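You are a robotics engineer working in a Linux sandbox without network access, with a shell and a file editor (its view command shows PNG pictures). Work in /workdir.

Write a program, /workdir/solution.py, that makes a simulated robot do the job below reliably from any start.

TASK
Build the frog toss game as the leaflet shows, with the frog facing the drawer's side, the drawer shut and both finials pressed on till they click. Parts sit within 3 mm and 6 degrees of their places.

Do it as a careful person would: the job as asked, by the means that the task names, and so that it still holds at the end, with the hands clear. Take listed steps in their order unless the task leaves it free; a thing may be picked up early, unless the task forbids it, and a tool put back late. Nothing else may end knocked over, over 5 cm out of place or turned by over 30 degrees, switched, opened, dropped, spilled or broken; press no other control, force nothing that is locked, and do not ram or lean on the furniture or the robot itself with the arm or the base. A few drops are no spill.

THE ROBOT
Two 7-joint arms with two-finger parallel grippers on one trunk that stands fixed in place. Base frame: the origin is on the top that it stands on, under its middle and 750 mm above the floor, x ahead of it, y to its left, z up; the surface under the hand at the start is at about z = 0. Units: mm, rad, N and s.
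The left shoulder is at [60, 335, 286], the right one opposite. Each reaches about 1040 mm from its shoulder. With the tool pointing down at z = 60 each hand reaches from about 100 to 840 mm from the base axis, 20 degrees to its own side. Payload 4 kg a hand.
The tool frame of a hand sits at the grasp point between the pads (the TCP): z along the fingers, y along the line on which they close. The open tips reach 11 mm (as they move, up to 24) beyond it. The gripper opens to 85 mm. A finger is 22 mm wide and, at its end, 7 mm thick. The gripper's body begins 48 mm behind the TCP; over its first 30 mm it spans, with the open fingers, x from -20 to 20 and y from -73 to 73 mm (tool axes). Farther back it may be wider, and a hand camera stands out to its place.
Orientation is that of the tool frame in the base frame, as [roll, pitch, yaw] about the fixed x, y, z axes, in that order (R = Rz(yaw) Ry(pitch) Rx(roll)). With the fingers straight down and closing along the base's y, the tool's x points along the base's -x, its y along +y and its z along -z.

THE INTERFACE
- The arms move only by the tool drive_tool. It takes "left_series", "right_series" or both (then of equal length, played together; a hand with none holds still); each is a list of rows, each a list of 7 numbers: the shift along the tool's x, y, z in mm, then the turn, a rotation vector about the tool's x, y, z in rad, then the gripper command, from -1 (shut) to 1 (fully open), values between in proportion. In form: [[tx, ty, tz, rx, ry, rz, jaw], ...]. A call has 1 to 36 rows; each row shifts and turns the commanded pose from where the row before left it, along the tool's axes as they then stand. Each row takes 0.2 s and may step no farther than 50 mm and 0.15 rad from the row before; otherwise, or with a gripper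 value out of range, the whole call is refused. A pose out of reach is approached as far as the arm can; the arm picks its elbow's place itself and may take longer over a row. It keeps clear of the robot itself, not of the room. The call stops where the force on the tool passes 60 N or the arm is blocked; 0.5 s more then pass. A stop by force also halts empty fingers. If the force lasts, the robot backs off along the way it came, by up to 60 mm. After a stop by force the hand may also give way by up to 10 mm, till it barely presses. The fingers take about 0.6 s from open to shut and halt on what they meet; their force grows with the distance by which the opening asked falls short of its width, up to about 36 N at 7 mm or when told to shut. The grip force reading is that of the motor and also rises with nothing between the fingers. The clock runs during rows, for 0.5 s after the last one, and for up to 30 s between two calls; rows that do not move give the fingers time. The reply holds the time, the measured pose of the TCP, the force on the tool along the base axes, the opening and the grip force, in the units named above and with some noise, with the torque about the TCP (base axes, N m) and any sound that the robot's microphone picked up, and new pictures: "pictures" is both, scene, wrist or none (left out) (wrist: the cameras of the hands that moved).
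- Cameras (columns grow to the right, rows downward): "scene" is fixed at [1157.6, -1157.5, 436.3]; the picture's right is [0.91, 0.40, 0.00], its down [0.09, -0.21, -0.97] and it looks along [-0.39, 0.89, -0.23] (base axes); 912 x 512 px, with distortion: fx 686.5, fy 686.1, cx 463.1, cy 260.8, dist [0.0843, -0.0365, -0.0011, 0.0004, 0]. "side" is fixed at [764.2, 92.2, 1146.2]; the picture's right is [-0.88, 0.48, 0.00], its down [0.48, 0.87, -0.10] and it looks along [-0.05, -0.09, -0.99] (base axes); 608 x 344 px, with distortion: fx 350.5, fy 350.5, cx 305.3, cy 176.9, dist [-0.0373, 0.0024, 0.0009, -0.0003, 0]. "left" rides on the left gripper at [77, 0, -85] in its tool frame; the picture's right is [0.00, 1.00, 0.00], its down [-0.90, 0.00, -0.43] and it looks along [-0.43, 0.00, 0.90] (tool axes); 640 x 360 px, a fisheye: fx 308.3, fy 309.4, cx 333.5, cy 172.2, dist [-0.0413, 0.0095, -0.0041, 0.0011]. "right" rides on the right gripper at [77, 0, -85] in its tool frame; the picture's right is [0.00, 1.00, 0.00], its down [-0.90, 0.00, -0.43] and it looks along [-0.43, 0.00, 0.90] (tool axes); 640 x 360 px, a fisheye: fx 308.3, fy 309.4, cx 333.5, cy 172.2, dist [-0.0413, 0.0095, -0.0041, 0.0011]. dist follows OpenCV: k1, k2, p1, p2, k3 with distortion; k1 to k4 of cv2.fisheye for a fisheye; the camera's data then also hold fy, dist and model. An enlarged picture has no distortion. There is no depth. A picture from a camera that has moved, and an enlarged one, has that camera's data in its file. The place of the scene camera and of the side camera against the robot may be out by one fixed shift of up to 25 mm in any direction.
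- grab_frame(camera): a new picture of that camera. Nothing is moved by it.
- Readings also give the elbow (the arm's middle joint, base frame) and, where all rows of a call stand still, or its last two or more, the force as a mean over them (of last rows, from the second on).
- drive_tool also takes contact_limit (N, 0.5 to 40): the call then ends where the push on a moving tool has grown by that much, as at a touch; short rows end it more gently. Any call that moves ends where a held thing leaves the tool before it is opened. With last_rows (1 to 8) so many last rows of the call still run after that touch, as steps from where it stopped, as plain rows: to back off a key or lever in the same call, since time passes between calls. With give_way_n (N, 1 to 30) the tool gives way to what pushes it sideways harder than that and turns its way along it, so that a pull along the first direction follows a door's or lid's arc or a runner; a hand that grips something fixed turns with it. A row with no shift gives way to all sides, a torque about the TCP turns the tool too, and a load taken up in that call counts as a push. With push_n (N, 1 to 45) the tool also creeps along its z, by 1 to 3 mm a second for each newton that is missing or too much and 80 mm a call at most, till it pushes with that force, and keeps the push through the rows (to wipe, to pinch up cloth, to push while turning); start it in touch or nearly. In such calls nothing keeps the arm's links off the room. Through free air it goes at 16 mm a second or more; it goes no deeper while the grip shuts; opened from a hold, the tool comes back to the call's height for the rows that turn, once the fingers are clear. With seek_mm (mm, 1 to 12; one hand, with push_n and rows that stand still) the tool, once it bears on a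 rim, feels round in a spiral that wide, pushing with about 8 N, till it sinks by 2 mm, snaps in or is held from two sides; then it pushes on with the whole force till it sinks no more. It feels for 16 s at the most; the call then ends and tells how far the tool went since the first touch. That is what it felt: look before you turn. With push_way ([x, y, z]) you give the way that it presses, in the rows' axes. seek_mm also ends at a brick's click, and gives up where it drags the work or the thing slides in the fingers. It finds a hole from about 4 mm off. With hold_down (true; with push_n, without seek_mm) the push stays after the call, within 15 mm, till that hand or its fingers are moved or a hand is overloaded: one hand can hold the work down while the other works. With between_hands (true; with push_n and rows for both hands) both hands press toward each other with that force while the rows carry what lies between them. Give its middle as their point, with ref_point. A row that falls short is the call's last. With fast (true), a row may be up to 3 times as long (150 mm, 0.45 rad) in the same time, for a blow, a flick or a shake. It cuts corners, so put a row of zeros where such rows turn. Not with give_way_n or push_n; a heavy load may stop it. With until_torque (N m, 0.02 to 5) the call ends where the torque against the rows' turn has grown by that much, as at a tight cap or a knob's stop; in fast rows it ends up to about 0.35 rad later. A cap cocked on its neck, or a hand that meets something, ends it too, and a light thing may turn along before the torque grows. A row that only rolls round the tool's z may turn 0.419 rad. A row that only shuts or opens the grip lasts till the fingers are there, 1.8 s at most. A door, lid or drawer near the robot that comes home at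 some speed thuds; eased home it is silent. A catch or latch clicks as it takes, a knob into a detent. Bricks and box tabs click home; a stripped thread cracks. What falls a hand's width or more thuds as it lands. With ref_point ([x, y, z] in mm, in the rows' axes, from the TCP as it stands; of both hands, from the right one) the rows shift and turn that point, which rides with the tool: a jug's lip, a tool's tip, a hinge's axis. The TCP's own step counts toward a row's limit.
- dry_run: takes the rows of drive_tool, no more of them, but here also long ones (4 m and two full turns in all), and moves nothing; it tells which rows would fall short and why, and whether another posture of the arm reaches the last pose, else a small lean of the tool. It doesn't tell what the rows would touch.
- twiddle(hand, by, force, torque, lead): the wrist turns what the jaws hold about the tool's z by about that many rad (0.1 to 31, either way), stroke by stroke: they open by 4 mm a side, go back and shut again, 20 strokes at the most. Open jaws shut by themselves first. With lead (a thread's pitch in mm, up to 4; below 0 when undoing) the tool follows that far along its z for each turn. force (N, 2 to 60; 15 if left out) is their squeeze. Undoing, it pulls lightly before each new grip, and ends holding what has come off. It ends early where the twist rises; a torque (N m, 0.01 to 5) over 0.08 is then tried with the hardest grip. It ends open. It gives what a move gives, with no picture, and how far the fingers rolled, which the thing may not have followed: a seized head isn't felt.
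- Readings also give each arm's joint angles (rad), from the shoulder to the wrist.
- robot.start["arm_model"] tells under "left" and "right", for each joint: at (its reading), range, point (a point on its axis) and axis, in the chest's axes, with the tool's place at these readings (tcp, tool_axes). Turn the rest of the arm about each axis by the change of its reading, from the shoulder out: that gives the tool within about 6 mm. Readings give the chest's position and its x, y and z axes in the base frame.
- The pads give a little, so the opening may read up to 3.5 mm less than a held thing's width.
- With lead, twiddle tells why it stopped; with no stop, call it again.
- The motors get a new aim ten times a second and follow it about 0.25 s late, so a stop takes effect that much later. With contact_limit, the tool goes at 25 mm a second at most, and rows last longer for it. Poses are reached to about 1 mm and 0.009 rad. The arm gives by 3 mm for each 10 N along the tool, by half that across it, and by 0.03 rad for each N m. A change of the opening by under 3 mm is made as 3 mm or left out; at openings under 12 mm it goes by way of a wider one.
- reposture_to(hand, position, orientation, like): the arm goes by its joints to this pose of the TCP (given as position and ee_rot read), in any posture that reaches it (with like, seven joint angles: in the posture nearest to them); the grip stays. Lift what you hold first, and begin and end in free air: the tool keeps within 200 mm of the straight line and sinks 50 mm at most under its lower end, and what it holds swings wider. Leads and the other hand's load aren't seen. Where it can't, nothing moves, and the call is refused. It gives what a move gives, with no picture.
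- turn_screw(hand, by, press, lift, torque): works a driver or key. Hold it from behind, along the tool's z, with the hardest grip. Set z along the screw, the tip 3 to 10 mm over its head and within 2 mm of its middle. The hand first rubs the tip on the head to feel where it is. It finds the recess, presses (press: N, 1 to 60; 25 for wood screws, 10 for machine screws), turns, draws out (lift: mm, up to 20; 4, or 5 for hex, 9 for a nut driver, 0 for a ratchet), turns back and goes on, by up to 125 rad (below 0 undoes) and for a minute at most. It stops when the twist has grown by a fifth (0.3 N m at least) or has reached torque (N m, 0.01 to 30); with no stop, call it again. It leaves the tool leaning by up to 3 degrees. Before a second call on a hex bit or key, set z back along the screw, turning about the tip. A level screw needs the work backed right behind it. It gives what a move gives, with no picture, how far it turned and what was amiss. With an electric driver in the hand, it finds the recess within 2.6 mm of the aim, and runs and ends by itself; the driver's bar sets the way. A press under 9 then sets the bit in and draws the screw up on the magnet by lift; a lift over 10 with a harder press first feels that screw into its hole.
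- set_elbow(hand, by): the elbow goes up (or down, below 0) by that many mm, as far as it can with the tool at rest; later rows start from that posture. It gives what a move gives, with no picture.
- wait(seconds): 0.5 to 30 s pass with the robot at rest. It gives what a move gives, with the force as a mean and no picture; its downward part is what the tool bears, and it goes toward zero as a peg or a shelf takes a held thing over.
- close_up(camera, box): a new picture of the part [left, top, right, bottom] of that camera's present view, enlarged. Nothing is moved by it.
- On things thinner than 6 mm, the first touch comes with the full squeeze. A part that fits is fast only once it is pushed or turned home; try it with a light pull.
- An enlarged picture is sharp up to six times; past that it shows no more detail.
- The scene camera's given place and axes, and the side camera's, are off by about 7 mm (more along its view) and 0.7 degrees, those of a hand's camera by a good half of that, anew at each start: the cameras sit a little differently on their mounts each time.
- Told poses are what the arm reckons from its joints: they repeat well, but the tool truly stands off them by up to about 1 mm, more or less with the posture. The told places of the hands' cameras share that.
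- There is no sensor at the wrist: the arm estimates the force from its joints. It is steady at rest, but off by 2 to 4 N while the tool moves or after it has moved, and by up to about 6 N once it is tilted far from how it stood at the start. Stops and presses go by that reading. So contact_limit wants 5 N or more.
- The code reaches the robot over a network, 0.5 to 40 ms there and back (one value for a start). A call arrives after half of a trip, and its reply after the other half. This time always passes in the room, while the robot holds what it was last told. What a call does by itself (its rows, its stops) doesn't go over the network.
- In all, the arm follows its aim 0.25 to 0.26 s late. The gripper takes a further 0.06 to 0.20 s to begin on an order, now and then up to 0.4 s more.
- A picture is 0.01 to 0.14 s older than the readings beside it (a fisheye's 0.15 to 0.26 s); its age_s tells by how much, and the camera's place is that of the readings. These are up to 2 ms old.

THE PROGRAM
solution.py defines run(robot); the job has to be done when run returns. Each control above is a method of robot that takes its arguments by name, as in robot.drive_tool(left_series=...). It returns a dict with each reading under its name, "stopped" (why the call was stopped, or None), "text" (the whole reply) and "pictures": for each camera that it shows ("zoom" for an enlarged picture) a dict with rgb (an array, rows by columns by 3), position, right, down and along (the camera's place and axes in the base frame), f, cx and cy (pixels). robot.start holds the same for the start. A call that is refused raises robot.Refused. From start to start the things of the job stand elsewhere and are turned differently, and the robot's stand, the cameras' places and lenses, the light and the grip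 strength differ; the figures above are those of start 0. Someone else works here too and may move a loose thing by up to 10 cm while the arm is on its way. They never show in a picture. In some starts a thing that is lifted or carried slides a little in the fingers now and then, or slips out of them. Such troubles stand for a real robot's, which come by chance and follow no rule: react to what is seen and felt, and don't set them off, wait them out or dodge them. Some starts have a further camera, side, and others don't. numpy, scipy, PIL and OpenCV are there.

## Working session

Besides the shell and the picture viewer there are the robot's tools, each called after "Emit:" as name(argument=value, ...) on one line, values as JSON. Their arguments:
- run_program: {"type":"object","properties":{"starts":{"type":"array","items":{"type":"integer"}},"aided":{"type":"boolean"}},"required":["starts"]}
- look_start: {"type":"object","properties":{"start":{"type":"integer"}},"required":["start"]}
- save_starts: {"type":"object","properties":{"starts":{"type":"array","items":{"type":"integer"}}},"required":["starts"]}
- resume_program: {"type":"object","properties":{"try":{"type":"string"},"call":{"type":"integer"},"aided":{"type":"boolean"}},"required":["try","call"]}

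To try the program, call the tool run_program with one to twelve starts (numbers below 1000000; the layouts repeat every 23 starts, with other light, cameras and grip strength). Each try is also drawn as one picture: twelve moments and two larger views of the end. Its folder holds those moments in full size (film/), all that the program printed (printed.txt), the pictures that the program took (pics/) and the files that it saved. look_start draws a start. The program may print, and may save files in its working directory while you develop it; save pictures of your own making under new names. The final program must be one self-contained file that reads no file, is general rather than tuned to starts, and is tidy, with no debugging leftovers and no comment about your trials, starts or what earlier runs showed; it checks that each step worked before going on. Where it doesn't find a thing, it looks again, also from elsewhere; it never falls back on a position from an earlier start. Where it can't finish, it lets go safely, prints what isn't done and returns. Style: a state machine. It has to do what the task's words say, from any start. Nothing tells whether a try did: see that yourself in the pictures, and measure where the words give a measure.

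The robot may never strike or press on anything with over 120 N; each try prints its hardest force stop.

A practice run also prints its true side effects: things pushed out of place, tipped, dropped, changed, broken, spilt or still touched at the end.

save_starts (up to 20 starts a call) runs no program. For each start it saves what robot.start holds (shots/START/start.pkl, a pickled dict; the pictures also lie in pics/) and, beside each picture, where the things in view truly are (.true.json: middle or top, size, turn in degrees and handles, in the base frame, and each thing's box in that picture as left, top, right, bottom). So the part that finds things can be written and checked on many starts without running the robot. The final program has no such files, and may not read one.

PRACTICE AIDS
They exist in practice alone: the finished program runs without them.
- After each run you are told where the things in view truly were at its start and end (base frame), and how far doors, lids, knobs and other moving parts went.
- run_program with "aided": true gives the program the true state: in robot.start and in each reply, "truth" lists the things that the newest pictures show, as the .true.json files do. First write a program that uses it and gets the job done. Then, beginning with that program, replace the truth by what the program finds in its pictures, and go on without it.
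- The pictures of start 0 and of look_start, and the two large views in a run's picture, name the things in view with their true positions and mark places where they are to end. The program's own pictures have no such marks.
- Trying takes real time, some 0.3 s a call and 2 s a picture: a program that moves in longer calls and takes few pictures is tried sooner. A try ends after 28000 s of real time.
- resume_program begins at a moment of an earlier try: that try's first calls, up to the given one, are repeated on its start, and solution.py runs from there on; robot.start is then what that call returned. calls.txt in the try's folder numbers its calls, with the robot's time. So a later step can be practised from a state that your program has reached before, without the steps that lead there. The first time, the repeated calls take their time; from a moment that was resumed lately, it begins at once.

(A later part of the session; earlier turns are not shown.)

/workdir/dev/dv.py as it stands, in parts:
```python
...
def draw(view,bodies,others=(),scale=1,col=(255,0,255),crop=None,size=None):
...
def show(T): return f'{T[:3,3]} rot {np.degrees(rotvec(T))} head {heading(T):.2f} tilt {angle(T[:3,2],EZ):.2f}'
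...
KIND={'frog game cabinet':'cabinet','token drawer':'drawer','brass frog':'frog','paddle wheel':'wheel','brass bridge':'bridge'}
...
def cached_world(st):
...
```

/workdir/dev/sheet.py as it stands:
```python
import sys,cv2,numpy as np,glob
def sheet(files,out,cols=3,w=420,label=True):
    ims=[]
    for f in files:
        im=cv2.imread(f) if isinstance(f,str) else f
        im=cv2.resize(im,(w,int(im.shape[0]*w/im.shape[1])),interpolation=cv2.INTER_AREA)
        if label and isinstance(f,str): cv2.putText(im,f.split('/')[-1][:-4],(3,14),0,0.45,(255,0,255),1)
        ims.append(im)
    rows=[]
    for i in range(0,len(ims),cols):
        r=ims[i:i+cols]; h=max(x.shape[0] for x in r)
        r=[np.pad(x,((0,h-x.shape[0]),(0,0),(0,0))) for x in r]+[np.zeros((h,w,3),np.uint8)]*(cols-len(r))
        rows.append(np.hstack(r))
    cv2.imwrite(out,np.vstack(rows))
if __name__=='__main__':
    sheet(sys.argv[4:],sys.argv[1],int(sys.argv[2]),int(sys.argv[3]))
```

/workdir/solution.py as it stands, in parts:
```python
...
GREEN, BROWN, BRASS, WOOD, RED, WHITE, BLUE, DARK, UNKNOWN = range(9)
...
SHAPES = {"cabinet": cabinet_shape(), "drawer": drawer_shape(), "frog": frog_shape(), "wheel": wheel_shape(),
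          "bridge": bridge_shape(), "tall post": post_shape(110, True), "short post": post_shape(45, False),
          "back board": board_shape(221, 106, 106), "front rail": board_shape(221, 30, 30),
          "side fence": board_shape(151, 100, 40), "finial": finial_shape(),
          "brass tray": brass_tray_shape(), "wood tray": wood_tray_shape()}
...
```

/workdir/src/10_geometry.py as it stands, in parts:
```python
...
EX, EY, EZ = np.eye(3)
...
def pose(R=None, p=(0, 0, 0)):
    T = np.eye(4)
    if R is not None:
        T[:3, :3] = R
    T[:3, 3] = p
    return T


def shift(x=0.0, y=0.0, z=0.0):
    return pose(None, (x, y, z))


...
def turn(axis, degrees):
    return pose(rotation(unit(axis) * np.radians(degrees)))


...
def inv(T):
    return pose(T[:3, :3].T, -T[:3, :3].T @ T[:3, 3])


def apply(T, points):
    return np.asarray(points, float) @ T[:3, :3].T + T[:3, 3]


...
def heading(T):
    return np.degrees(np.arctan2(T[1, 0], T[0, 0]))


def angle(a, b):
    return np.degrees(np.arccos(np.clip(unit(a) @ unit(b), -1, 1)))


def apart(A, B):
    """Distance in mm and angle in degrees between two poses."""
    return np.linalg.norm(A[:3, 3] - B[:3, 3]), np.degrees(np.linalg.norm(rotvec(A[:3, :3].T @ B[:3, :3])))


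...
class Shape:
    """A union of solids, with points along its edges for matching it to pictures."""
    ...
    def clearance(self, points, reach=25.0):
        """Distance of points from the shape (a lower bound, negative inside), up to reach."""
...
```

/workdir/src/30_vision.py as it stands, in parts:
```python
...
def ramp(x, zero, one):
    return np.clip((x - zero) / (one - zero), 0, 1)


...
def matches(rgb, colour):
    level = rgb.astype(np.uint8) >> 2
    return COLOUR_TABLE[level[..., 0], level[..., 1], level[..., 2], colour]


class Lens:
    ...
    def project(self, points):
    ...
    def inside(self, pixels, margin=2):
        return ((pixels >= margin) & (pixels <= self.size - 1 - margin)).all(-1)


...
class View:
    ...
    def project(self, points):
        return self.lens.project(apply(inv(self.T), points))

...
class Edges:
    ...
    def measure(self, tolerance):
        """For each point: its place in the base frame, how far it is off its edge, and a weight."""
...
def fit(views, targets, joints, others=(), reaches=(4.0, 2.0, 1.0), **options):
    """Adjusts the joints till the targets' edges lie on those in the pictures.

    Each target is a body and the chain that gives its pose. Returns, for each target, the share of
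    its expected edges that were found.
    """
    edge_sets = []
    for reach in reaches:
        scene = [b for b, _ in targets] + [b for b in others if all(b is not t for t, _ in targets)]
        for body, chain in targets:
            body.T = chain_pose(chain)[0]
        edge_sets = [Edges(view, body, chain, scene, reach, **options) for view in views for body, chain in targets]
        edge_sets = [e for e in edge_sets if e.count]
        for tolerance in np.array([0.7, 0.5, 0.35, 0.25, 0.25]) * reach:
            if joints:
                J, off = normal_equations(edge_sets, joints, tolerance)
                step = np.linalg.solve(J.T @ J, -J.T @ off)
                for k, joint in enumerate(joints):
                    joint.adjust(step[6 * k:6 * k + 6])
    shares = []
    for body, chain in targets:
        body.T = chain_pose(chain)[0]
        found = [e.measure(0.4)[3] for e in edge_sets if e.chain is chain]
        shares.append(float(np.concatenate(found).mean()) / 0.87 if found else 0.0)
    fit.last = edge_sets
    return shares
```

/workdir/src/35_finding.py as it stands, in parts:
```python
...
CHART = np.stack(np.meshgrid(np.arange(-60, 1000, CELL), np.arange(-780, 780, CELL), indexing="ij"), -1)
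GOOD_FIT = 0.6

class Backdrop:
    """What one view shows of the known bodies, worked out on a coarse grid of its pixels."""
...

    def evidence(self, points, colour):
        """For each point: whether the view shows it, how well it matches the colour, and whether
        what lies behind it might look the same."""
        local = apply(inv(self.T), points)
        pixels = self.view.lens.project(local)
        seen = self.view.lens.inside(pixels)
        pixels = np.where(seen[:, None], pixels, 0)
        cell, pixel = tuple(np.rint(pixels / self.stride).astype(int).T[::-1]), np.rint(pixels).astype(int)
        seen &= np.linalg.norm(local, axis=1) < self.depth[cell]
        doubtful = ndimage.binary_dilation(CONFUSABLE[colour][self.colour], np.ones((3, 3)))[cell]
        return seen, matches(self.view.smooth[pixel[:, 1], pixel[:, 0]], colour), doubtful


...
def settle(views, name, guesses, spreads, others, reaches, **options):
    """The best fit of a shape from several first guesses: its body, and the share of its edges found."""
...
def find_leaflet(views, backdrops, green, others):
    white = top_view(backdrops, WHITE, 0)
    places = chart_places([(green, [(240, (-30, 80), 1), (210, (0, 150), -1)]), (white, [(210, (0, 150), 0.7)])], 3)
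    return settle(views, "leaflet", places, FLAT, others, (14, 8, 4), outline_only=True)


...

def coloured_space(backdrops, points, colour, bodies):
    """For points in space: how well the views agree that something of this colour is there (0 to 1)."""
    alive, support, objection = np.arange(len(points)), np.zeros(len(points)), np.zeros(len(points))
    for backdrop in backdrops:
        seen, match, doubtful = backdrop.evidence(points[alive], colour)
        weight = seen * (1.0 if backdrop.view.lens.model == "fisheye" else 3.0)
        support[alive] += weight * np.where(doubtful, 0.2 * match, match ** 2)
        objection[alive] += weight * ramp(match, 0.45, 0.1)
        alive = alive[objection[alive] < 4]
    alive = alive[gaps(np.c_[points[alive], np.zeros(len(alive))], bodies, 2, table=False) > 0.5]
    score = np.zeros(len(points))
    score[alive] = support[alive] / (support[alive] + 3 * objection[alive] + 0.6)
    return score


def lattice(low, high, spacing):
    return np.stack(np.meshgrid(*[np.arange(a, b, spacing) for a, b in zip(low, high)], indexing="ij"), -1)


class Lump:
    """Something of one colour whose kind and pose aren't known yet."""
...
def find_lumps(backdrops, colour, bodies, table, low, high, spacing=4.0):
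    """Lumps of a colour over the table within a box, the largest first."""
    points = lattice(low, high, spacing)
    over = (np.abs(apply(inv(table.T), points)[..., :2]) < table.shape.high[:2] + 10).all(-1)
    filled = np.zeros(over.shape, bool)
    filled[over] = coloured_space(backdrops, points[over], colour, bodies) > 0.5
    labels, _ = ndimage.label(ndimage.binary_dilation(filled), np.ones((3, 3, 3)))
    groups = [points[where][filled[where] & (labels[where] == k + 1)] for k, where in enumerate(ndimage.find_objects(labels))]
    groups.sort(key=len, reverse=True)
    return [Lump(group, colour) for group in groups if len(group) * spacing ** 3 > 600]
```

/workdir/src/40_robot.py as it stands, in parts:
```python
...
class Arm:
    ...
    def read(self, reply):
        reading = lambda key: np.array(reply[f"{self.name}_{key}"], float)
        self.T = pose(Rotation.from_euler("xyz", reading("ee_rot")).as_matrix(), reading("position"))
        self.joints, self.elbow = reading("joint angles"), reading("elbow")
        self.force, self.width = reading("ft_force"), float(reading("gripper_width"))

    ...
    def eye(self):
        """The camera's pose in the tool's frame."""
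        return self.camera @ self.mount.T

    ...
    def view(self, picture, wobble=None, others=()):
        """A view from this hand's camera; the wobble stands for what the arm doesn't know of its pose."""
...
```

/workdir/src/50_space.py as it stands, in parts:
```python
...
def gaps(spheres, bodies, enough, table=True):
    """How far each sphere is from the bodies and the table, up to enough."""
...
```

```bash
cd /workdir && python3 - <<'E'
p='src/35_finding.py'; s=open(p).read()
s=s.replace("def coloured_space(backdrops, points, colour, bodies):","def coloured_space(backdrops, points, colour, bodies, trust):")
s=s.replace('''is there (0 to 1)."""''','''is there (0 to 1).
    A match in front of something that looks alike counts only by the share trust."""''')
s=s.replace("0.2 * match, match ** 2","trust * match, ramp(match, 0.3, 1)").replace("objection[alive] < 4]","objection[alive] < 2.5]")
s=s.replace("coloured_space(backdrops, points[over], colour, bodies) > 0.5","coloured_space(backdrops, points[over], colour, bodies, 0.0) > 0.6")
s=s.replace("(14, 8, 4), outline_only","(20, 14, 8, 4), outline_only")
s=s.replace("spacing ** 3 > 600]","spacing ** 3 > 900]")
s+='''

def even_turns(count):
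    """Rotations spread evenly over all there are."""
    s = np.arange(count) + 0.5
    r, q, a, b = np.sqrt(s / count), np.sqrt(1 - s / count), 2 * np.pi * s / 2 ** 0.5, 2 * np.pi * s / 1.533751168755
    return Rotation.from_quat(np.c_[r * np.sin(a), r * np.cos(a), q * np.sin(b), q * np.cos(b)]).as_matrix()


def scattered(points, count, apart_by=0.0):
    """Some of the points, each as far as can be from those before it."""
    chosen, distance = [0], np.linalg.norm(points - points[0], axis=1)
    while len(chosen) < count and distance.max() > apart_by:
        chosen.append(distance.argmax())
        distance = np.minimum(distance, np.linalg.norm(points - points[chosen[-1]], axis=1))
    return points[chosen]


@functools.lru_cache(maxsize=None)
def skin(name):
    """Points on the part's surface where it has its main colour."""
    shape = SHAPES[name]
    painted = Shape([s for s in shape.solids if s.colour == KINDS[name][0]], 2.0).marks
    return scattered(painted[shape.clearance(painted) > -0.3], 60)


def misfit(name, A, B):
    """How far two poses of a part are apart (mm, degrees), given that some turns don't change it."""
    middle = shift(*SHAPES[name].middle)
    return min((apart(A @ middle, B @ S @ middle) for S in KINDS[name][2]), key=lambda d: d[1])


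def lookalikes(name, T):
    """The poses in which a part has much the same outline as in this one."""
    if "post" in name:
        flip = shift(z=SHAPES[name].solids[0].high[2]) @ turn(EX, 180)
        return [T @ F @ turn(EZ, a) for F in (np.eye(4), flip) for a in (0, 90, 180, 270)]
    return [T]


class Hull:
    """The space round a lump that its colour may fill, as far as the views can tell."""

    def __init__(self, lump, views, bodies):
        self.spacing = max(1.6, lump.size / 70)
        self.low = np.maximum(lump.points.min(0) - 22, (-1e4, -1e4, -3))
        points = lattice(self.low, lump.points.max(0) + 22, self.spacing)
        backdrops = [Backdrop(view, bodies) for view in views]
        score = coloured_space(backdrops, points.reshape(-1, 3), lump.colour, bodies, 0.35)
        self.filled = ndimage.binary_closing(score.reshape(points.shape[:3]) > 0.45, iterations=2) | (
            score.reshape(points.shape[:3]) > 0.45)
        self.points = points[self.filled]
        distance = ndimage.distance_transform_edt(~self.filled) * self.spacing
        self.distance = ndimage.gaussian_filter(distance, 0.8)
        self.slope = np.stack(np.gradient(self.distance, self.spacing), -1)
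        self.seeds = scattered(np.vstack([lump.points.mean(0), lump.points]), 12, 17)

    def poses(self, name, count):
        """The poses in which the part fits in best, and how far it sticks out in them."""
        points = skin(name)
        centre, turns = points.mean(0), even_turns(max(900 // len(KINDS[name][2]), 80))
        R, p = np.tile(turns, (len(self.seeds), 1, 1)), np.repeat(self.seeds, len(turns), axis=0)
        for keep in (1e5, 1e5, 2500, 2500, 1200, 600, 600, 400, 400, 400, 400, 400):
            arms = (points - centre) @ R.transpose(0, 2, 1)
            exact = (arms + p[:, None] - self.low) / self.spacing
            cell = np.clip(np.rint(exact), 0, np.array(self.filled.shape) - 1).astype(int)
            index = tuple(np.moveaxis(cell, -1, 0))
            slope = self.slope[index]
            out = np.maximum(self.distance[index] + (slope * (exact - cell)).sum(-1) * self.spacing, 0)
            best = np.argsort((out ** 2).mean(1))[:int(keep)]
            R, p, out, J = R[best], p[best], out[best], np.concatenate([slope[best], np.cross(arms[best], slope[best])], -1)
            damping = np.diag([0.5] * 3 + [0.5 * SHAPES[name].radius ** 2] * 3)
            step = np.linalg.solve(J.transpose(0, 2, 1) @ J + damping, -J.transpose(0, 2, 1) @ out[..., None])[..., 0]
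            R, p = Rotation.from_rotvec(step[:, 3:]).as_matrix() @ R, p + step[:, :3]
        found, costs, looks = [], np.sqrt((out ** 2).mean(1)), []
        for k in np.flatnonzero(costs < min(1.5 * costs[0] + 0.5, 2.5)):
            look = (points - centre) @ R[k].T + p[k]
            T = pose(R[k], p[k] - R[k] @ centre)
            if all(SHAPES[name].clearance(apply(inv(other), look)).max() > 0.16 * SHAPES[name].radius for other in looks):
                found.append(T)
                looks += lookalikes(name, T)
            if len(looks) >= count:
                break
        return looks, costs[0]


def recognise(views, name, guesses, bodies):
    """The best fit of a part among several poses that are right to within a few mm."""
    trials = [settle(views, name, [T], (4, 15), bodies, (3.5, 2), most=90) for T in guesses]
    trials.sort(key=lambda trial: -trial[1])
    return settle(views, name, [body.T for body, _ in trials[:3]], (3, 10), bodies, (2, 1.2, 1))
'''
open(p,'w').write(s)
E
rm view/w8.pkl; cd dev; cat > d3.py <<'E'
from dv import *
ims=[]
for st in map(int,sys.argv[2:]):
    d,arms,vs,sv,B=cached_world(st); bd=[Backdrop(v,B) for v in sv]
    for col,names in((BRASS,('frog','bridge','finial')),(RED,('short post',))):
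        L=find_lumps(bd,col,B[1:],B[0],(200,-700,2),(900,700,75)); left={n:KINDS[n][1] for n in names}
        for l in L:
            t0=time.time()
            zs=[v for v in vs if v.lens.model!='fisheye' and not v.tag.startswith('cab') and v.lens.inside(v.project(l.middle),120)][:5]
            print(st,len(l.points),int(l.size),len(zs),end=': ')
            while zs:
                h=Hull(l,zs+sv,B); got=None
                for n in names:
                    if not left[n]: continue
                    G,c=h.poses(n,10)
                    if not G: print(f'({n[:3]} {c:.1f})',end=' '); continue
                    b,s=recognise(zs,n,G,B); print(f'{n[:3]} c{c:.2f} n{len(G)} s{s:.2f}',end=' ')
                    if s>GOOD_FIT:
                        t=min([t for t in d['truth'] if KIND.get(t['name'],t['name'])==n],key=lambda t:np.linalg.norm(b.middle-t['centre']))
                        print(f"[e{np.linalg.norm(b.middle-t['centre']):.1f} tilt {angle(b.T[:3,2],EZ):.0f}/{t['tilt']:.0f} yaw {heading(b.T):.0f}/{t['yaw']:.0f}]",end=' ')
                        got=b; left[n]-=1; B.append(b); ims.append(draw(zs[0],[b],B,crop=1.3,size=200)); break
                if not got: break
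                rest=l.points[got.shape.clearance(apply(inv(got.T),l.points))>7]
                if len(rest)<15: break
                l=Lump(rest,col); print('+',len(rest),end=' ')
            print(f'{time.time()-t0:.1f}s')
        if any(left.values()): print('MISSING',left)
sheet(ims,f'/workdir/view/{sys.argv[1]}.png',7,200)
E
python3 d3.py a 1 3 6 8 9 > /tmp/o1 & python3 d3.py b 15 17 18 19 20; wait; cat /tmp/o1
```

```text
15 719 114 4: fro c1.63 n3 s0.80 [e1.3 tilt 0/0 yaw 136/136] + 163 bri c2.33 n4 s0.48 fin c2.18 n1 s0.67 [e143.8 tilt 11/0 yaw -158/-116] + 153 bri c2.44 n1 s0.49 (fin 2.9) 6.8s
15 278 76 3: bri c1.26 n1 s0.91 [e1.9 tilt 10/11 yaw -104/76] + 63 (bri 3.4) (fin 3.6) 1.3s
15 226 106 5: bri c1.24 n1 s0.92 [e1.2 tilt 11/11 yaw 77/77] + 83 (fin 2.5) 1.8s
15 139 52 4: fin c1.18 n10 s0.90 [e2.1 tilt 0/0 yaw 100/-116] 1.0s
15 123 68 5: 0.4s
15 54 47 0: 0.0s
15 37 45 0: 0.0s
15 687 105 0: 0.0s
15 501 79 0: 0.0s
MISSING {'short post': 2}
17 1125 113 3: fro c0.66 n7 s0.83 [e0.6 tilt 35/35 yaw -39/-38] + 276 bri c1.62 n10 s0.61 [e93.8 tilt 54/0 yaw -112/92] + 231 bri c2.27 n8 s0.55 fin c2.48 n1 s0.55 6.9s
17 216 91 5: bri c1.36 n1 s0.92 [e1.2 tilt 10/11 yaw -147/-147] + 31 (fin 3.8) 1.5s
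17 166 50 5: fin c0.87 n10 s0.92 [e1.2 tilt 0/0 yaw 33/90] 1.2s
17 158 62 3: fin c1.88 n10 s0.52 1.0s
17 129 48 3: fin c0.96 n10 s0.93 [e1.4 tilt 0/0 yaw 42/-102] 0.9s
17 855 105 3: sho c1.14 n16 s0.66 [e3.4 tilt 90/90 yaw -41/140] + 151 sho c2.13 n16 s0.48 5.6s
17 653 82 3: sho c0.78 n8 s0.90 [e0.6 tilt 0/0 yaw 65/65] 1.2s
18 1916 110 3: fro c0.53 n1 s0.81 [e1.2 tilt 7/6 yaw 77/77] + 166 bri c1.93 n10 s0.54 fin c2.18 n10 s0.60 4.0s
18 608 136 5: bri c1.17 n3 s0.89 [e0.7 tilt 90/90 yaw 77/77] + 274 (bri 2.7) fin c0.99 n10 s0.89 [e1.7 tilt 0/1 yaw 7/173] + 149 (bri 2.5) (fin 2.9) 4.6s
18 389 93 5: bri c1.02 n1 s0.89 [e0.2 tilt 97/96 yaw 144/-36] + 61 (fin 3.8) 1.4s
18 184 65 4: fin c0.93 n10 s0.92 [e0.9 tilt 0/0 yaw -66/-151] + 15 1.4s
18 633 92 3: sho c0.77 n8 s0.84 [e0.3 tilt 0/0 yaw -98/-96] + 67 (sho 2.6) 2.2s
18 525 81 3: sho c0.84 n8 s0.80 [e1.0 tilt 0/0 yaw -142/-142] 1.3s
19 1253 115 3: fro c0.54 n8 s0.83 [e1.8 tilt 137/137 yaw -89/-89] + 328 bri c1.41 n10 s0.44 fin c0.32 n10 s0.46 3.8s
19 300 86 3: bri c1.45 n1 s0.79 [e1.2 tilt 11/11 yaw -2/-2] + 29 (bri 3.4) (fin 4.1) 0.8s
19 167 80 3: bri c1.16 n1 s0.93 [e0.6 tilt 11/11 yaw 93/-87] + 30 (fin 3.3) 0.9s
19 143 43 4: fin c1.31 n10 s0.90 [e1.5 tilt 84/83 yaw 3/-176] 0.9s
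19 107 48 4: fin c1.53 n10 s0.88 [e1.0 tilt 1/0 yaw 90/92] 0.9s
19 605 81 3: sho c0.78 n8 s0.95 [e0.5 tilt 0/0 yaw 3/3] 1.3s
19 527 68 3: sho c0.70 n8 s0.93 [e0.8 tilt 0/0 yaw 88/88] 1.4s
20 1482 113 3: fro c0.82 n2 s0.86 [e0.8 tilt 76/76 yaw 176/176] + 167 bri c2.12 n10 s0.61 [e193.4 tilt 154/0 yaw 95/-156] + 145 bri c2.31 n4 s0.61 [e192.5 tilt 38/0 yaw -62/-156] + 139 (fin 2.9) 6.3s
20 312 87 3: (fin 3.1) 0.6s
20 246 81 5: (fin 3.7) 0.6s
20 149 66 3: (fin 5.6) 0.6s
20 121 40 3: fin c0.94 n10 s0.90 [e0.9 tilt 0/0 yaw -42/-178] 0.7s
20 97 45 4: fin c1.48 n10 s0.88 [e0.9 tilt 1/0 yaw 91/88] 0.9s
20 577 79 3: sho c0.75 n8 s0.94 [e1.0 tilt 0/0 yaw -156/-157] 1.3s
20 524 80 3: sho c1.27 n8 s0.93 [e1.4 tilt 90/90 yaw -151/-151] + 65 1.9s
1 881 104 4: fro c1.96 n3 s0.81 [e0.9 tilt 1/0 yaw 90/90] + 153 bri c2.10 n10 s0.52 fin c1.81 n10 s0.68 [e103.4 tilt 51/0 yaw 118/41] + 136 bri c2.38 n1 s0.46 fin c2.44 n2 s0.65 [e117.2 tilt 10/0 yaw -3/41] + 113 bri c2.38 n1 s0.44 9.5s
1 345 87 4: bri c1.16 n1 s0.83 [e0.7 tilt 1/0 yaw -82/98] + 66 (bri 3.7) 1.5s
1 220 84 4: bri c1.59 n1 s0.83 [e0.8 tilt 0/0 yaw -30/-30] 0.8s
1 151 50 4: 0.4s
1 122 46 4: 0.3s
1 27 37 3: 0.3s
1 640 84 3: sho c0.79 n8 s0.89 [e1.2 tilt 0/0 yaw 135/135] 1.4s
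1 498 72 3: sho c0.88 n8 s0.94 [e1.7 tilt 90/90 yaw 153/52] + 66 1.4s
3 1252 113 4: fro c1.18 n6 s0.80 [e1.1 tilt 35/35 yaw -27/-27] + 265 bri c2.11 n10 s0.62 [e107.9 tilt 44/0 yaw -117/90] + 231 bri c2.39 n2 s0.52 fin c2.05 n10 s0.56 7.0s
3 276 93 3: bri c1.41 n1 s0.91 [e1.0 tilt 10/11 yaw -114/66] + 96 (fin 4.3) 1.3s
3 171 66 5: (fin 2.6) 0.6s
3 139 62 5: fin c1.28 n10 s0.89 [e0.9 tilt 0/0 yaw -106/-104] 1.5s
3 124 45 3: fin c1.47 n10 s0.91 [e0.9 tilt 1/0 yaw -126/107] 0.9s
3 594 96 3: sho c0.75 n8 s0.87 [e0.7 tilt 1/0 yaw -52/-52] + 86 (sho 4.2) 2.1s
3 543 81 3: sho c0.73 n8 s0.91 [e1.4 tilt 1/0 yaw -175/-175] 1.0s
6 416 103 4: fro c0.71 n9 s0.85 [e0.2 tilt 35/35 yaw 33/33] + 66 bri c1.86 n10 s0.65 [e97.7 tilt 49/0 yaw -52/-58] + 59 bri c2.33 n3 s0.49 (fin 2.6) 6.0s
6 275 95 5: bri c1.20 n1 s0.88 [e1.0 tilt 1/0 yaw 122/-58] + 25 (fin 3.7) 1.2s
6 165 55 5: fin c0.85 n10 s0.91 [e1.8 tilt 1/0 yaw 160/11] 1.0s
6 133 53 3: fin c1.00 n10 s0.91 [e0.8 tilt 144/143 yaw -19/-162] 0.7s
6 119 83 5: 0.5s
6 27 50 4: 0.4s
6 718 92 3: sho c0.55 n8 s0.88 [e0.8 tilt 0/0 yaw 156/156] + 31 sho c1.59 n16 s0.89 [e0.9 tilt 0/0 yaw 155/156] + 31 3.5s
6 614 84 3: 0.5s
8 [0.8  0.79 0.44 0.75 0.55 0.79 0.76 0.77 0.84 0.86 0.76 0.8  0.87 0.76 0.67 0.8  0.81 0.8  0.79 0.88 0.8 ]
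8 1632 117 3: fro c0.76 n1 s0.80 [e1.3 tilt 24/24 yaw 58/58] + 228 bri c2.37 n4 s0.52 fin c2.47 n1 s0.62 [e115.5 tilt 36/143 yaw -12/33] + 213 bri c2.42 n3 s0.52 (fin 3.0) 5.1s
8 233 93 5: bri c1.68 n1 s0.83 [e1.5 tilt 0/0 yaw -100/80] + 59 (bri 4.2) (fin 4.2) 1.8s
8 146 84 4: bri c1.26 n1 s0.86 [e1.5 tilt 1/0 yaw 101/-80] + 20 fin c1.93 n10 s0.50 2.4s
8 120 52 5: fin c1.26 n10 s0.88 [e1.0 tilt 180/180 yaw 157/-149] 1.3s
8 117 57 5: 0.5s
8 499 81 3: sho c0.93 n8 s0.91 [e1.4 tilt 0/0 yaw 154/154] 1.5s
8 499 82 3: sho c0.74 n8 s0.91 [e1.2 tilt 0/0 yaw 120/120] 1.4s
9 1183 115 3: fro c0.64 n10 s0.87 [e0.8 tilt 35/35 yaw 149/149] + 290 bri c1.56 n10 s0.61 [e149.2 tilt 89/92 yaw 140/7] + 220 bri c1.58 n10 s0.50 fin c1.49 n10 s0.54 5.8s
9 579 134 5: bri c0.96 n2 s0.86 [e1.1 tilt 92/92 yaw 7/7] + 277 (fin 3.0) 1.3s
9 195 52 3: fin c0.60 n10 s0.77 [e1.5 tilt 22/23 yaw 28/133] 0.6s
9 102 48 3: fin c1.23 n10 s0.88 [e0.9 tilt 1/0 yaw -123/90] 0.6s
9 646 84 3: sho c0.60 n8 s0.90 [e1.0 tilt 0/0 yaw -156/-156] 1.0s
9 533 86 3: sho c1.21 n8 s0.86 [e1.2 tilt 0/0 yaw 115/115] 1.1s
9 27 26 3: 0.2s
```

```bash
cd /workdir && python3 - <<'E'
p='src/35_finding.py'; s=open(p).read()
s=s.replace("GOOD_FIT = 0.6","GOOD_FIT = 0.72")
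s=s.replace('''    def evidence(self, points, colour):
        """For each point: whether the view shows it, how well it matches the colour, and whether
        what lies behind it might look the same."""''','''    def evidence(self, points, colour, lenient=False):
        """For each point: whether the view shows it, how well it matches the colour (if lenient, it or
        what is right beside it), and whether what lies behind it might look the same."""''')
s=s.replace('''        return seen, matches(self.view.smooth[pixel[:, 1], pixel[:, 0]], colour), doubtful
''','''        match = matches(self.view.smooth, colour)
        if lenient:
            match = cv2.dilate(match, np.ones((2 * self.stride - 5,) * 2, np.uint8))
        return seen, match[pixel[:, 1], pixel[:, 0]], doubtful
''')
s=s.replace("backdrop.evidence(points[alive], colour)","backdrop.evidence(points[alive], colour, trust > 0)")
s=s.replace('''        self.filled = ndimage.binary_closing(score.reshape(points.shape[:3]) > 0.45, iterations=2) | (
            score.reshape(points.shape[:3]) > 0.45)
        self.points = points[self.filled]
''','''        self.filled = score.reshape(points.shape[:3]) > 0.45
        self.filled |= ndimage.binary_closing(self.filled, iterations=2)
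''')
s=s.replace('''            T = pose(R[k], p[k] - R[k] @ centre)
            if all(''','''            if all(''').replace('''                found.append(T)
                looks += lookalikes(name, T)''','''                looks += lookalikes(name, pose(R[k], p[k] - R[k] @ centre))''').replace("found, costs, looks = [], np.sqrt((out ** 2).mean(1)), []","costs, looks = np.sqrt((out ** 2).mean(1)), []")
s=s.replace('''    return settle(views, name, [body.T for body, _ in trials[:3]], (3, 10), bodies, (2, 1.2, 1))
''','''    body, share = settle(views, name, [body.T for body, _ in trials[:3]], (3, 10), bodies, (2, 1.2, 1))
    sunk = gaps(np.c_[apply(body.T, skin(name)), np.zeros(len(skin(name)))], bodies, 1) < -2.5
    return body, share * (1 - sunk.mean())
''')
open(p,'w').write(s)
p='src/30_vision.py'; s=open(p).read()
s=s.replace('''        found = [e.measure(0.4)[3] for e in edge_sets if e.chain is chain]
        shares.append(float(np.concatenate(found).mean()) / 0.87 if found else 0.0)
    fit.last = edge_sets
''','''        found = np.concatenate([np.zeros(3)] + [e.measure(0.4)[3] for e in edge_sets if e.chain is chain])
        shares.append(float(found.mean()) / 0.87)
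''')
open(p,'w').write(s)
p='dev/d3.py'; s=open(p).read()
s=s.replace("""                rest=l.points[got.shape.clearance(apply(inv(got.T),l.points))>7]
                if len(rest)<15: break
                l=Lump(rest,col); print('+',len(rest),end=' ')""","""                rest=find_lumps([Backdrop(v,B) for v in zs+sv],col,B[1:],B[0],l.points.min(0)-4,l.points.max(0)+5)
                if not rest: break
                l=rest[0]; print('+',len(l.points),end=' ')""").replace("            t0=time.time()\n","            t0=time.time()\n            if not any(left.values()): break\n")
open(p,'w').write(s)
E
cd dev; python3 d3.py a 1 3 6 8 9 > /tmp/o1 & python3 d3.py b 15 17 18 19 20; wait; cat /tmp/o1 | cut -c1-200; cat > l2.py <<'E'
from dv import *
d,arms,vs,sv,B=cached_world(8); print(show(B[3].T))
sheet([draw(v,[B[3]],B) for v in sv[4:]],'/workdir/view/c.png',3,500)
E
python3 l2.py
```

```text
15 719 114 4: fro c1.12 n6 s0.73 [e1.3 tilt 0/0 yaw 136/136] 3.1s
15 278 76 3: bri c0.48 n1 s0.91 [e1.9 tilt 10/11 yaw -104/76] 1.2s
15 226 106 5: bri c0.51 n1 s0.91 [e1.2 tilt 11/11 yaw 77/77] 1.5s
15 139 52 4: fin c0.41 n10 s0.90 [e2.1 tilt 0/0 yaw -147/-116] 1.2s
15 123 68 5: fin c0.59 n10 s0.90 [e1.4 tilt 2/0 yaw 143/79] 1.6s
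15 687 105 0: 0.0s
15 501 79 0: 0.0s
MISSING {'short post': 2}
17 1125 113 3: fro c0.27 n10 s0.82 [e0.6 tilt 35/35 yaw -39/-38] 2.5s
17 216 91 5: bri c0.64 n1 s0.92 [e1.2 tilt 10/11 yaw -147/-147] 1.4s
17 166 50 5: bri c0.89 n1 s0.51 fin c0.37 n10 s0.92 [e1.2 tilt 0/0 yaw -122/90] 1.8s
17 158 62 3: bri c1.02 n7 s0.82 [e0.9 tilt 1/0 yaw 92/92] 1.6s
17 129 48 3: fin c0.39 n10 s0.92 [e1.4 tilt 1/0 yaw 0/-102] 1.1s
17 855 105 3: sho c0.76 n16 s0.88 [e0.8 tilt 90/90 yaw 140/140] + 23 sho c1.62 n16 s0.52 5.0s
17 653 82 3: sho c0.28 n8 s0.90 [e0.6 tilt 0/0 yaw 65/65] 1.7s
18 1916 110 3: fro c0.20 n1 s0.81 [e1.2 tilt 6/6 yaw 77/77] 1.9s
18 608 136 5: bri c0.66 n4 s0.89 [e0.7 tilt 90/90 yaw 77/77] + 146 (bri 2.7) fin c0.32 n10 s0.88 [e1.6 tilt 0/1 yaw 71/173] 3.3s
18 389 93 5: bri c0.52 n1 s0.89 [e0.2 tilt 97/96 yaw 144/-36] 1.1s
18 184 65 4: fin c0.39 n10 s0.92 [e0.9 tilt 0/0 yaw -130/-151] 1.1s
18 633 92 3: sho c0.37 n8 s0.84 [e0.3 tilt 0/0 yaw -98/-96] 1.8s
18 525 81 3: sho c0.33 n8 s0.80 [e1.0 tilt 0/0 yaw -142/-142] 1.4s
19 1253 115 3: fro c0.20 n10 s0.81 [e1.8 tilt 137/137 yaw -89/-89] 2.8s
19 300 86 3: bri c0.70 n1 s0.79 [e1.2 tilt 11/11 yaw 178/-2] 1.0s
19 167 80 3: bri c0.53 n1 s0.93 [e0.6 tilt 11/11 yaw 93/-87] 1.0s
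19 143 43 4: fin c0.54 n10 s0.90 [e1.5 tilt 84/83 yaw -169/-176] 1.0s
19 107 48 4: fin c0.69 n10 s0.87 [e1.0 tilt 1/0 yaw -43/92] 1.2s
19 605 81 3: sho c0.36 n8 s0.94 [e0.5 tilt 0/0 yaw 3/3] 1.8s
19 527 68 3: sho c0.40 n8 s0.93 [e0.7 tilt 0/0 yaw 88/88] 1.5s
20 1482 113 3: fro c0.37 n2 s0.86 [e0.9 tilt 76/76 yaw 176/176] 2.3s
20 312 87 3: bri c0.44 n1 s0.93 [e0.6 tilt 11/11 yaw -9/-10] 1.0s
20 246 81 5: bri c0.62 n1 s0.91 [e0.6 tilt 0/0 yaw -156/-156] 1.4s
20 149 66 3: (fin 3.3) 0.3s
20 121 40 3: fin c0.36 n10 s0.90 [e0.8 tilt 0/0 yaw -29/-178] 1.3s
20 97 45 4: fin c0.65 n10 s0.87 [e0.8 tilt 1/0 yaw 151/88] 1.4s
20 577 79 3: sho c0.34 n8 s0.93 [e1.0 tilt 0/0 yaw -156/-157] 1.9s
20 524 80 3: sho c0.80 n16 s0.93 [e1.4 tilt 90/90 yaw -151/-151] 1.8s
1 881 104 4: fro c1.34 n4 s0.74 [e0.9 tilt 1/0 yaw 90/90] 2.9s
1 345 87 4: bri c0.59 n1 s0.83 [e0.7 tilt 1/0 yaw -82/98] 1.2s
1 220 84 4: bri c0.72 n1 s0.82 [e0.8 tilt 0/0 yaw -30/-30] 1.2s
1 151 50 4: fin c0.46 n10 s0.93 [e1.2 tilt 1/0 yaw -124/41] 1.2s
1 122 46 4: fin c0.50 n10 s0.90 [e1.2 tilt 1/0 yaw 77/-18] 1.2s
1 640 84 3: sho c0.26 n8 s0.88 [e1.2 tilt 0/0 yaw 135/135] 1.8s
1 498 72 3: sho c0.48 n8 s0.94 [e1.7 tilt 90/90 yaw 155/52] 2.0s
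3 1252 113 4: fro c0.66 n6 s0.80 [e1.2 tilt 35/35 yaw -27/-27] 2.5s
3 276 93 3: bri c0.62 n1 s0.91 [e1.0 tilt 9/11 yaw 66/66] 1.1s
3 171 66 5: bri c1.27 n2 s0.78 [e1.4 tilt 16/0 yaw -91/90] 1.5s
3 139 62 5: fin c0.57 n10 s0.89 [e0.9 tilt 1/0 yaw -146/-104] 1.9s
3 124 45 3: fin c0.64 n10 s0.88 [e0.8 tilt 2/0 yaw 91/107] 1.4s
3 594 96 3: sho c0.25 n8 s0.87 [e0.7 tilt 1/0 yaw -52/-52] 1.9s
3 543 81 3: sho c0.28 n8 s0.91 [e1.4 tilt 1/0 yaw -175/-175] 1.7s
6 416 103 4: fro c0.27 n10 s0.84 [e0.2 tilt 35/35 yaw 33/33] 2.5s
6 275 95 5: bri c0.61 n1 s0.88 [e1.0 tilt 1/0 yaw 122/-58] 1.3s
6 165 55 5: bri c2.46 n1 s0.35 fin c0.31 n10 s0.90 [e1.8 tilt 1/0 yaw -154/11] 1.6s
6 133 53 3: (bri 8.5) fin c0.46 n10 s0.90 [e0.8 tilt 144/143 yaw 127/-162] 1.1s
6 119 83 5: bri c0.38 n1 s0.92 [e1.4 tilt 76/77 yaw 28/-152] 1.2s
6 718 92 3: sho c0.17 n16 s0.88 [e0.8 tilt 0/0 yaw 156/156] 1.9s
6 614 84 3: sho c0.33 n8 s0.87 [e0.7 tilt 0/0 yaw 119/120] 1.4s
8 1632 117 3: fro c0.32 n1 s0.79 [e1.3 tilt 24/24 yaw 58/58] 1.6s
8 233 93 5: bri c0.79 n1 s0.83 [e1.5 tilt 0/0 yaw 80/80] 1.2s
8 146 84 4: bri c0.57 n1 s0.86 [e1.5 tilt 1/0 yaw 101/-80] 1.4s
8 120 52 5: fin c0.60 n10 s0.88 [e1.0 tilt 180/180 yaw -171/-149] 1.3s
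8 117 57 5: fin c0.50 n10 s0.85 [e1.1 tilt 143/143 yaw 23/33] 1.8s
8 499 81 3: sho c0.46 n8 s0.91 [e1.4 tilt 0/0 yaw 154/154] 1.4s
8 499 82 3: sho c0.26 n8 s0.90 [e1.2 tilt 0/0 yaw 120/120] 1.3s
9 1183 115 3: fro c0.26 n10 s0.87 [e0.9 tilt 35/35 yaw 149/149] 2.9s
9 579 134 5: bri c0.39 n2 s0.86 [e1.1 tilt 92/92 yaw 7/7] + 219 bri c0.52 n1 s0.89 [e0.2 tilt 11/11 yaw -53/127] 2.7s
9 195 52 3: fin c0.17 n10 s0.77 [e1.6 tilt 22/23 yaw -135/133] 1.1s
9 102 48 3: fin c0.54 n10 s0.86 [e1.0 tilt 1/0 yaw -41/90] 1.1s
9 646 84 3: sho c0.25 n8 s0.89 [e1.0 tilt 0/0 yaw -156/-156] 1.6s
9 533 86 3: sho c0.63 n8 s0.86 [e1.2 tilt 0/0 yaw 115/115] 1.4s
[ 777.7  -378.26   -0.11] rot [  0.    -0.   -89.89] head -89.89 tilt 0.00
```

View /workdir/view/c.png

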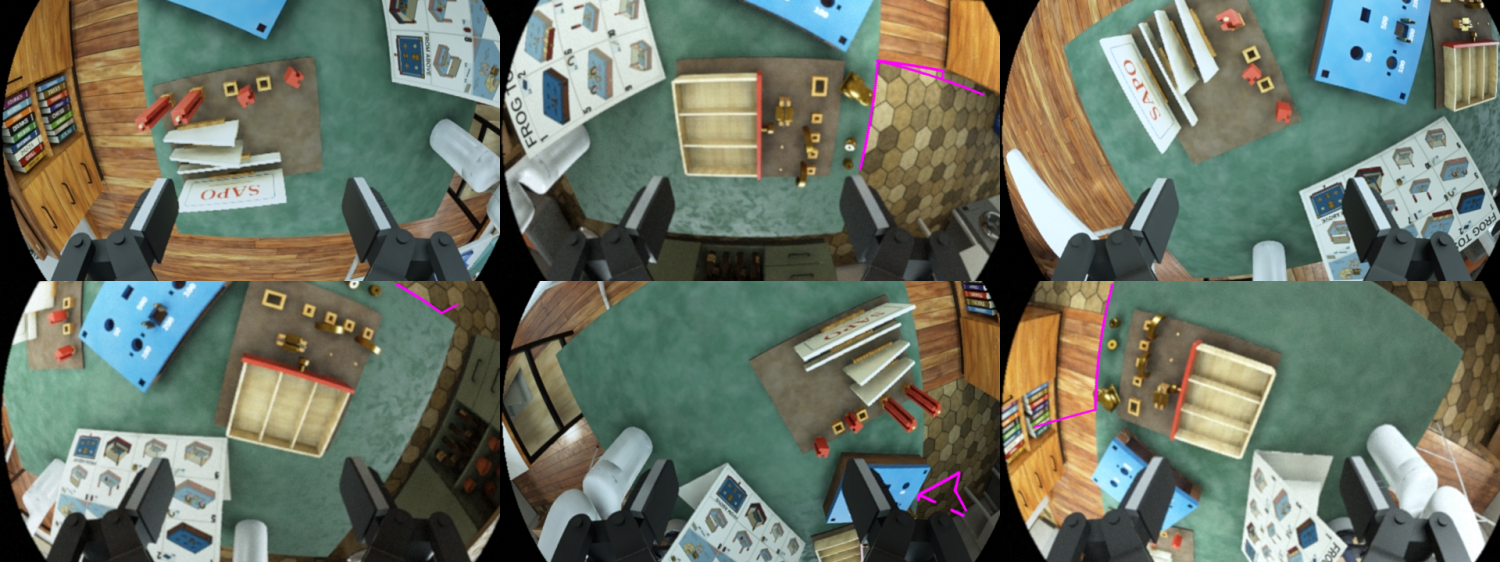

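```bash
cd /workdir && ls runs/013_start2 runs/013_start2/film | head -40; tail -c 1500 runs/013_start2/printed.txt; head -c 600 runs/013_start2/calls.txt; cd dev; cat > r1.py <<'E'
from dv import *
for n,com in (('frog',(0,-2,17)),('finial',(0,0,12)),('bridge',(0,0,18))):
    V=SHAPES[n].vertices; h=ConvexHull(V); seen=[]
    for eq,s in zip(h.equations,h.simplices):
        nrm=eq[:3]; p=np.array(com)-(nrm@com+eq[3])*nrm; A=np.vstack([V[s].T,np.ones(3)]); w=np.linalg.lstsq(A,np.r_[p,1],rcond=None)[0]
        if w.min()>-0.01 and all(angle(nrm,x)>4 for x in seen):
            seen.append(nrm); ar=np.linalg.norm(np.cross(V[s[1]]-V[s[0]],V[s[2]]-V[s[0]]))/2
            if n!='finial' or abs(nrm[1])<.14 and nrm[0]>=0: print(n,'up',-nrm,'tilt',round(angle(-nrm,EZ)),'area',round(ar),'h',round(-(nrm@com+eq[3]),1))
E
python3 r1.py | awk '$NF>0' | grep -v 'area [0-9] ' | head -50
```

```text
runs/013_start2:
calls.txt
film
film.png
pics
printed.txt
solution.py

runs/013_start2/film:
00_0s.png
01_5s.png
02_5s.png
03_11s.png
04_16s.png
05_21s.png
06_21s.png
07_27s.png
08_29s.png
09_36s.png
10_36s.png
11_37s.png
0.0, 1.0]]
53.2 45.0
[1.8 3.4 2.2]
right go [461.  22.  81.] -> [460.3  21.5  78.3] rot err 0.21 q [ 0.62  0.78 -0.17  1.5   0.15  0.88 -0.66] None
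81 [461.8  21.7  78.4] [ 1.9 -0.2 -3.4] [-0.25, 0.55, 0.08] 53.2
right go [461.  22.  84.] -> [460.5  21.9  86.7] rot err 0.13 q [ 0.62  0.76 -0.17  1.49  0.15  0.9  -0.67] None
84 [460.3  21.7  86.2] [-1.1 -0.3 -8. ] [-0.26, -0.31, -0.06] 53.2
right go [461.  22.  87.] -> [460.9  22.6  87.1] rot err 0.0 q [ 0.62  0.76 -0.17  1.49  0.15  0.9  -0.67] None
87 [460.7  22.4  87. ] [-0.6  0.6 -8. ] [-0.4, -0.19, -0.01] 53.2
right go [461.  22.  90.] -> [461.8  21.6  90.3] rot err 0.0 q [ 0.62  0.76 -0.17  1.49  0.15  0.91 -0.66] None
90 [461.6  21.5  89.9] [-1.4  1.9 -8.9] [-0.61, -0.22, 0.06] 53.2
right go [461.  22.  94.] -> [461.   22.7  94.7] rot err 0.0 q [ 0.62  0.75 -0.17  1.48  0.15  0.92 -0.66] None
94 [461.1  22.7  94. ] [-0.6  0.6 -7.5] [-0.52, -0.19, -0.04] 53.2
right go [461.  22.  98.] -> [460.4  21.6  98.2] rot err 0.0 q [ 0.62  0.74 -0.17  1.48  0.15  0.93 -0.66] None
98 [460.3  21.7  97.9] [ 0.6  0.  -6.7] [-0.42, 0.04, -0.11] 53.2
right go [520.09  32.42  98.  ] -> [520.4  31.8  98.1] rot err 0.76 q [ 0.5   0.87 -0.34  1.25  0.3   1.06 -0.01] None
[ 1.3  0.2 -8.2] [-0.24, 0.0, 0.04] 53.2
right go [520.09  32.42  78.  ] -> [520.3  32.6  81. ] rot err 0.6 q [ 0.49  0.89 -0.34  1.27  0.3   1.02  0.01] None
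right go [519.9  32.5 181. ] -> [519.7  33.9 178.9] rot err 0.34 q [ 0.49  0.79 -0.36  1.14  0.26  1.25  0.04] None
1 2.2 s drive_tool
2 5.1 s drive_tool
3 7.6 s drive_tool
4 9.1 s drive_tool
5 10.6 s wait
6 10.6 s grab_frame
7 11.5 s drive_tool
8 12.8 s drive_tool
9 14.3 s drive_tool
10 15.8 s wait
11 16.5 s drive_tool
12 18.0 s wait
13 19.0 s drive_tool
14 20.5 s wait
15 21.2 s drive_tool
16 22.7 s wait
17 23.4 s drive_tool
18 24.9 s wait
19 25.6 s drive_tool
20 27.1 s wait
21 27.8 s drive_tool
22 29.3 s wait
23 29.3 s grab_frame
24 31.0 s drive_tool
25 32.5 s wait
26 33.8 s drive_tool
27 35.7 s drive_tool
28 37.0 s drive_tool
frog up [ 0.98  0.05 -0.19] tilt 101 area 528 h 21.2
frog up [-0.    0.96  0.26] tilt 75 area 519 h 27.6
frog up [ 0.47  0.86 -0.2 ] tilt 102 area 287 h 28.5
frog up [ 0.96 -0.08 -0.28] tilt 106 area 77 h 21.3
frog up [-0.51  0.83 -0.22] tilt 103 area 139 h 28.6
frog up [-0.28  0.96 -0.02] tilt 91 area 51 h 29.2
frog up [-0.98  0.04 -0.19] tilt 101 area 552 h 21.0
frog up [ 0.07  0.97 -0.25] tilt 104 area 80 h 30.0
frog up [-0.21 -0.7  -0.68] tilt 133 area 122 h 20.4
frog up [ 0.29 -0.69 -0.66] tilt 131 area 100 h 20.6
frog up [ 0.   -0.67 -0.74] tilt 138 area 338 h 20.0
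frog up [ 0.62 -0.    0.78] tilt 39 area 416 h 27.6
frog up [-0.    0.46  0.89] tilt 27 area 504 h 26.1
frog up [-0.62 -0.    0.78] tilt 39 area 416 h 27.6
frog up [-0. -0.  1.] tilt 0 area 136 h 27.0
frog up [-0.   -0.46  0.89] tilt 27 area 230 h 27.9
finial up [-0.99  0.13  0.11] tilt 84 area 20 h 11.7
finial up [-0.99 -0.13  0.11] tilt 84 area 20 h 11.7
bridge up [ 0.83  0.   -0.56] tilt 124 area 60 h 21.7
bridge up [-0.  1.  0.] tilt 90 area 907 h 6.0
bridge up [-0.2   0.   -0.98] tilt 169 area 60 h 19.1
bridge up [-0.56  0.   -0.83] tilt 146 area 60 h 20.0
bridge up [ 0.56 -0.   -0.83] tilt 146 area 60 h 20.0
bridge up [ 0.2   0.   -0.98] tilt 169 area 60 h 19.1
bridge up [-0.83 -0.   -0.56] tilt 124 area 60 h 21.7
bridge up [-0. -0.  1.] tilt 0 area 148 h 27.0
bridge up [-0. -1. -0.] tilt 90 area 230 h 6.0
```

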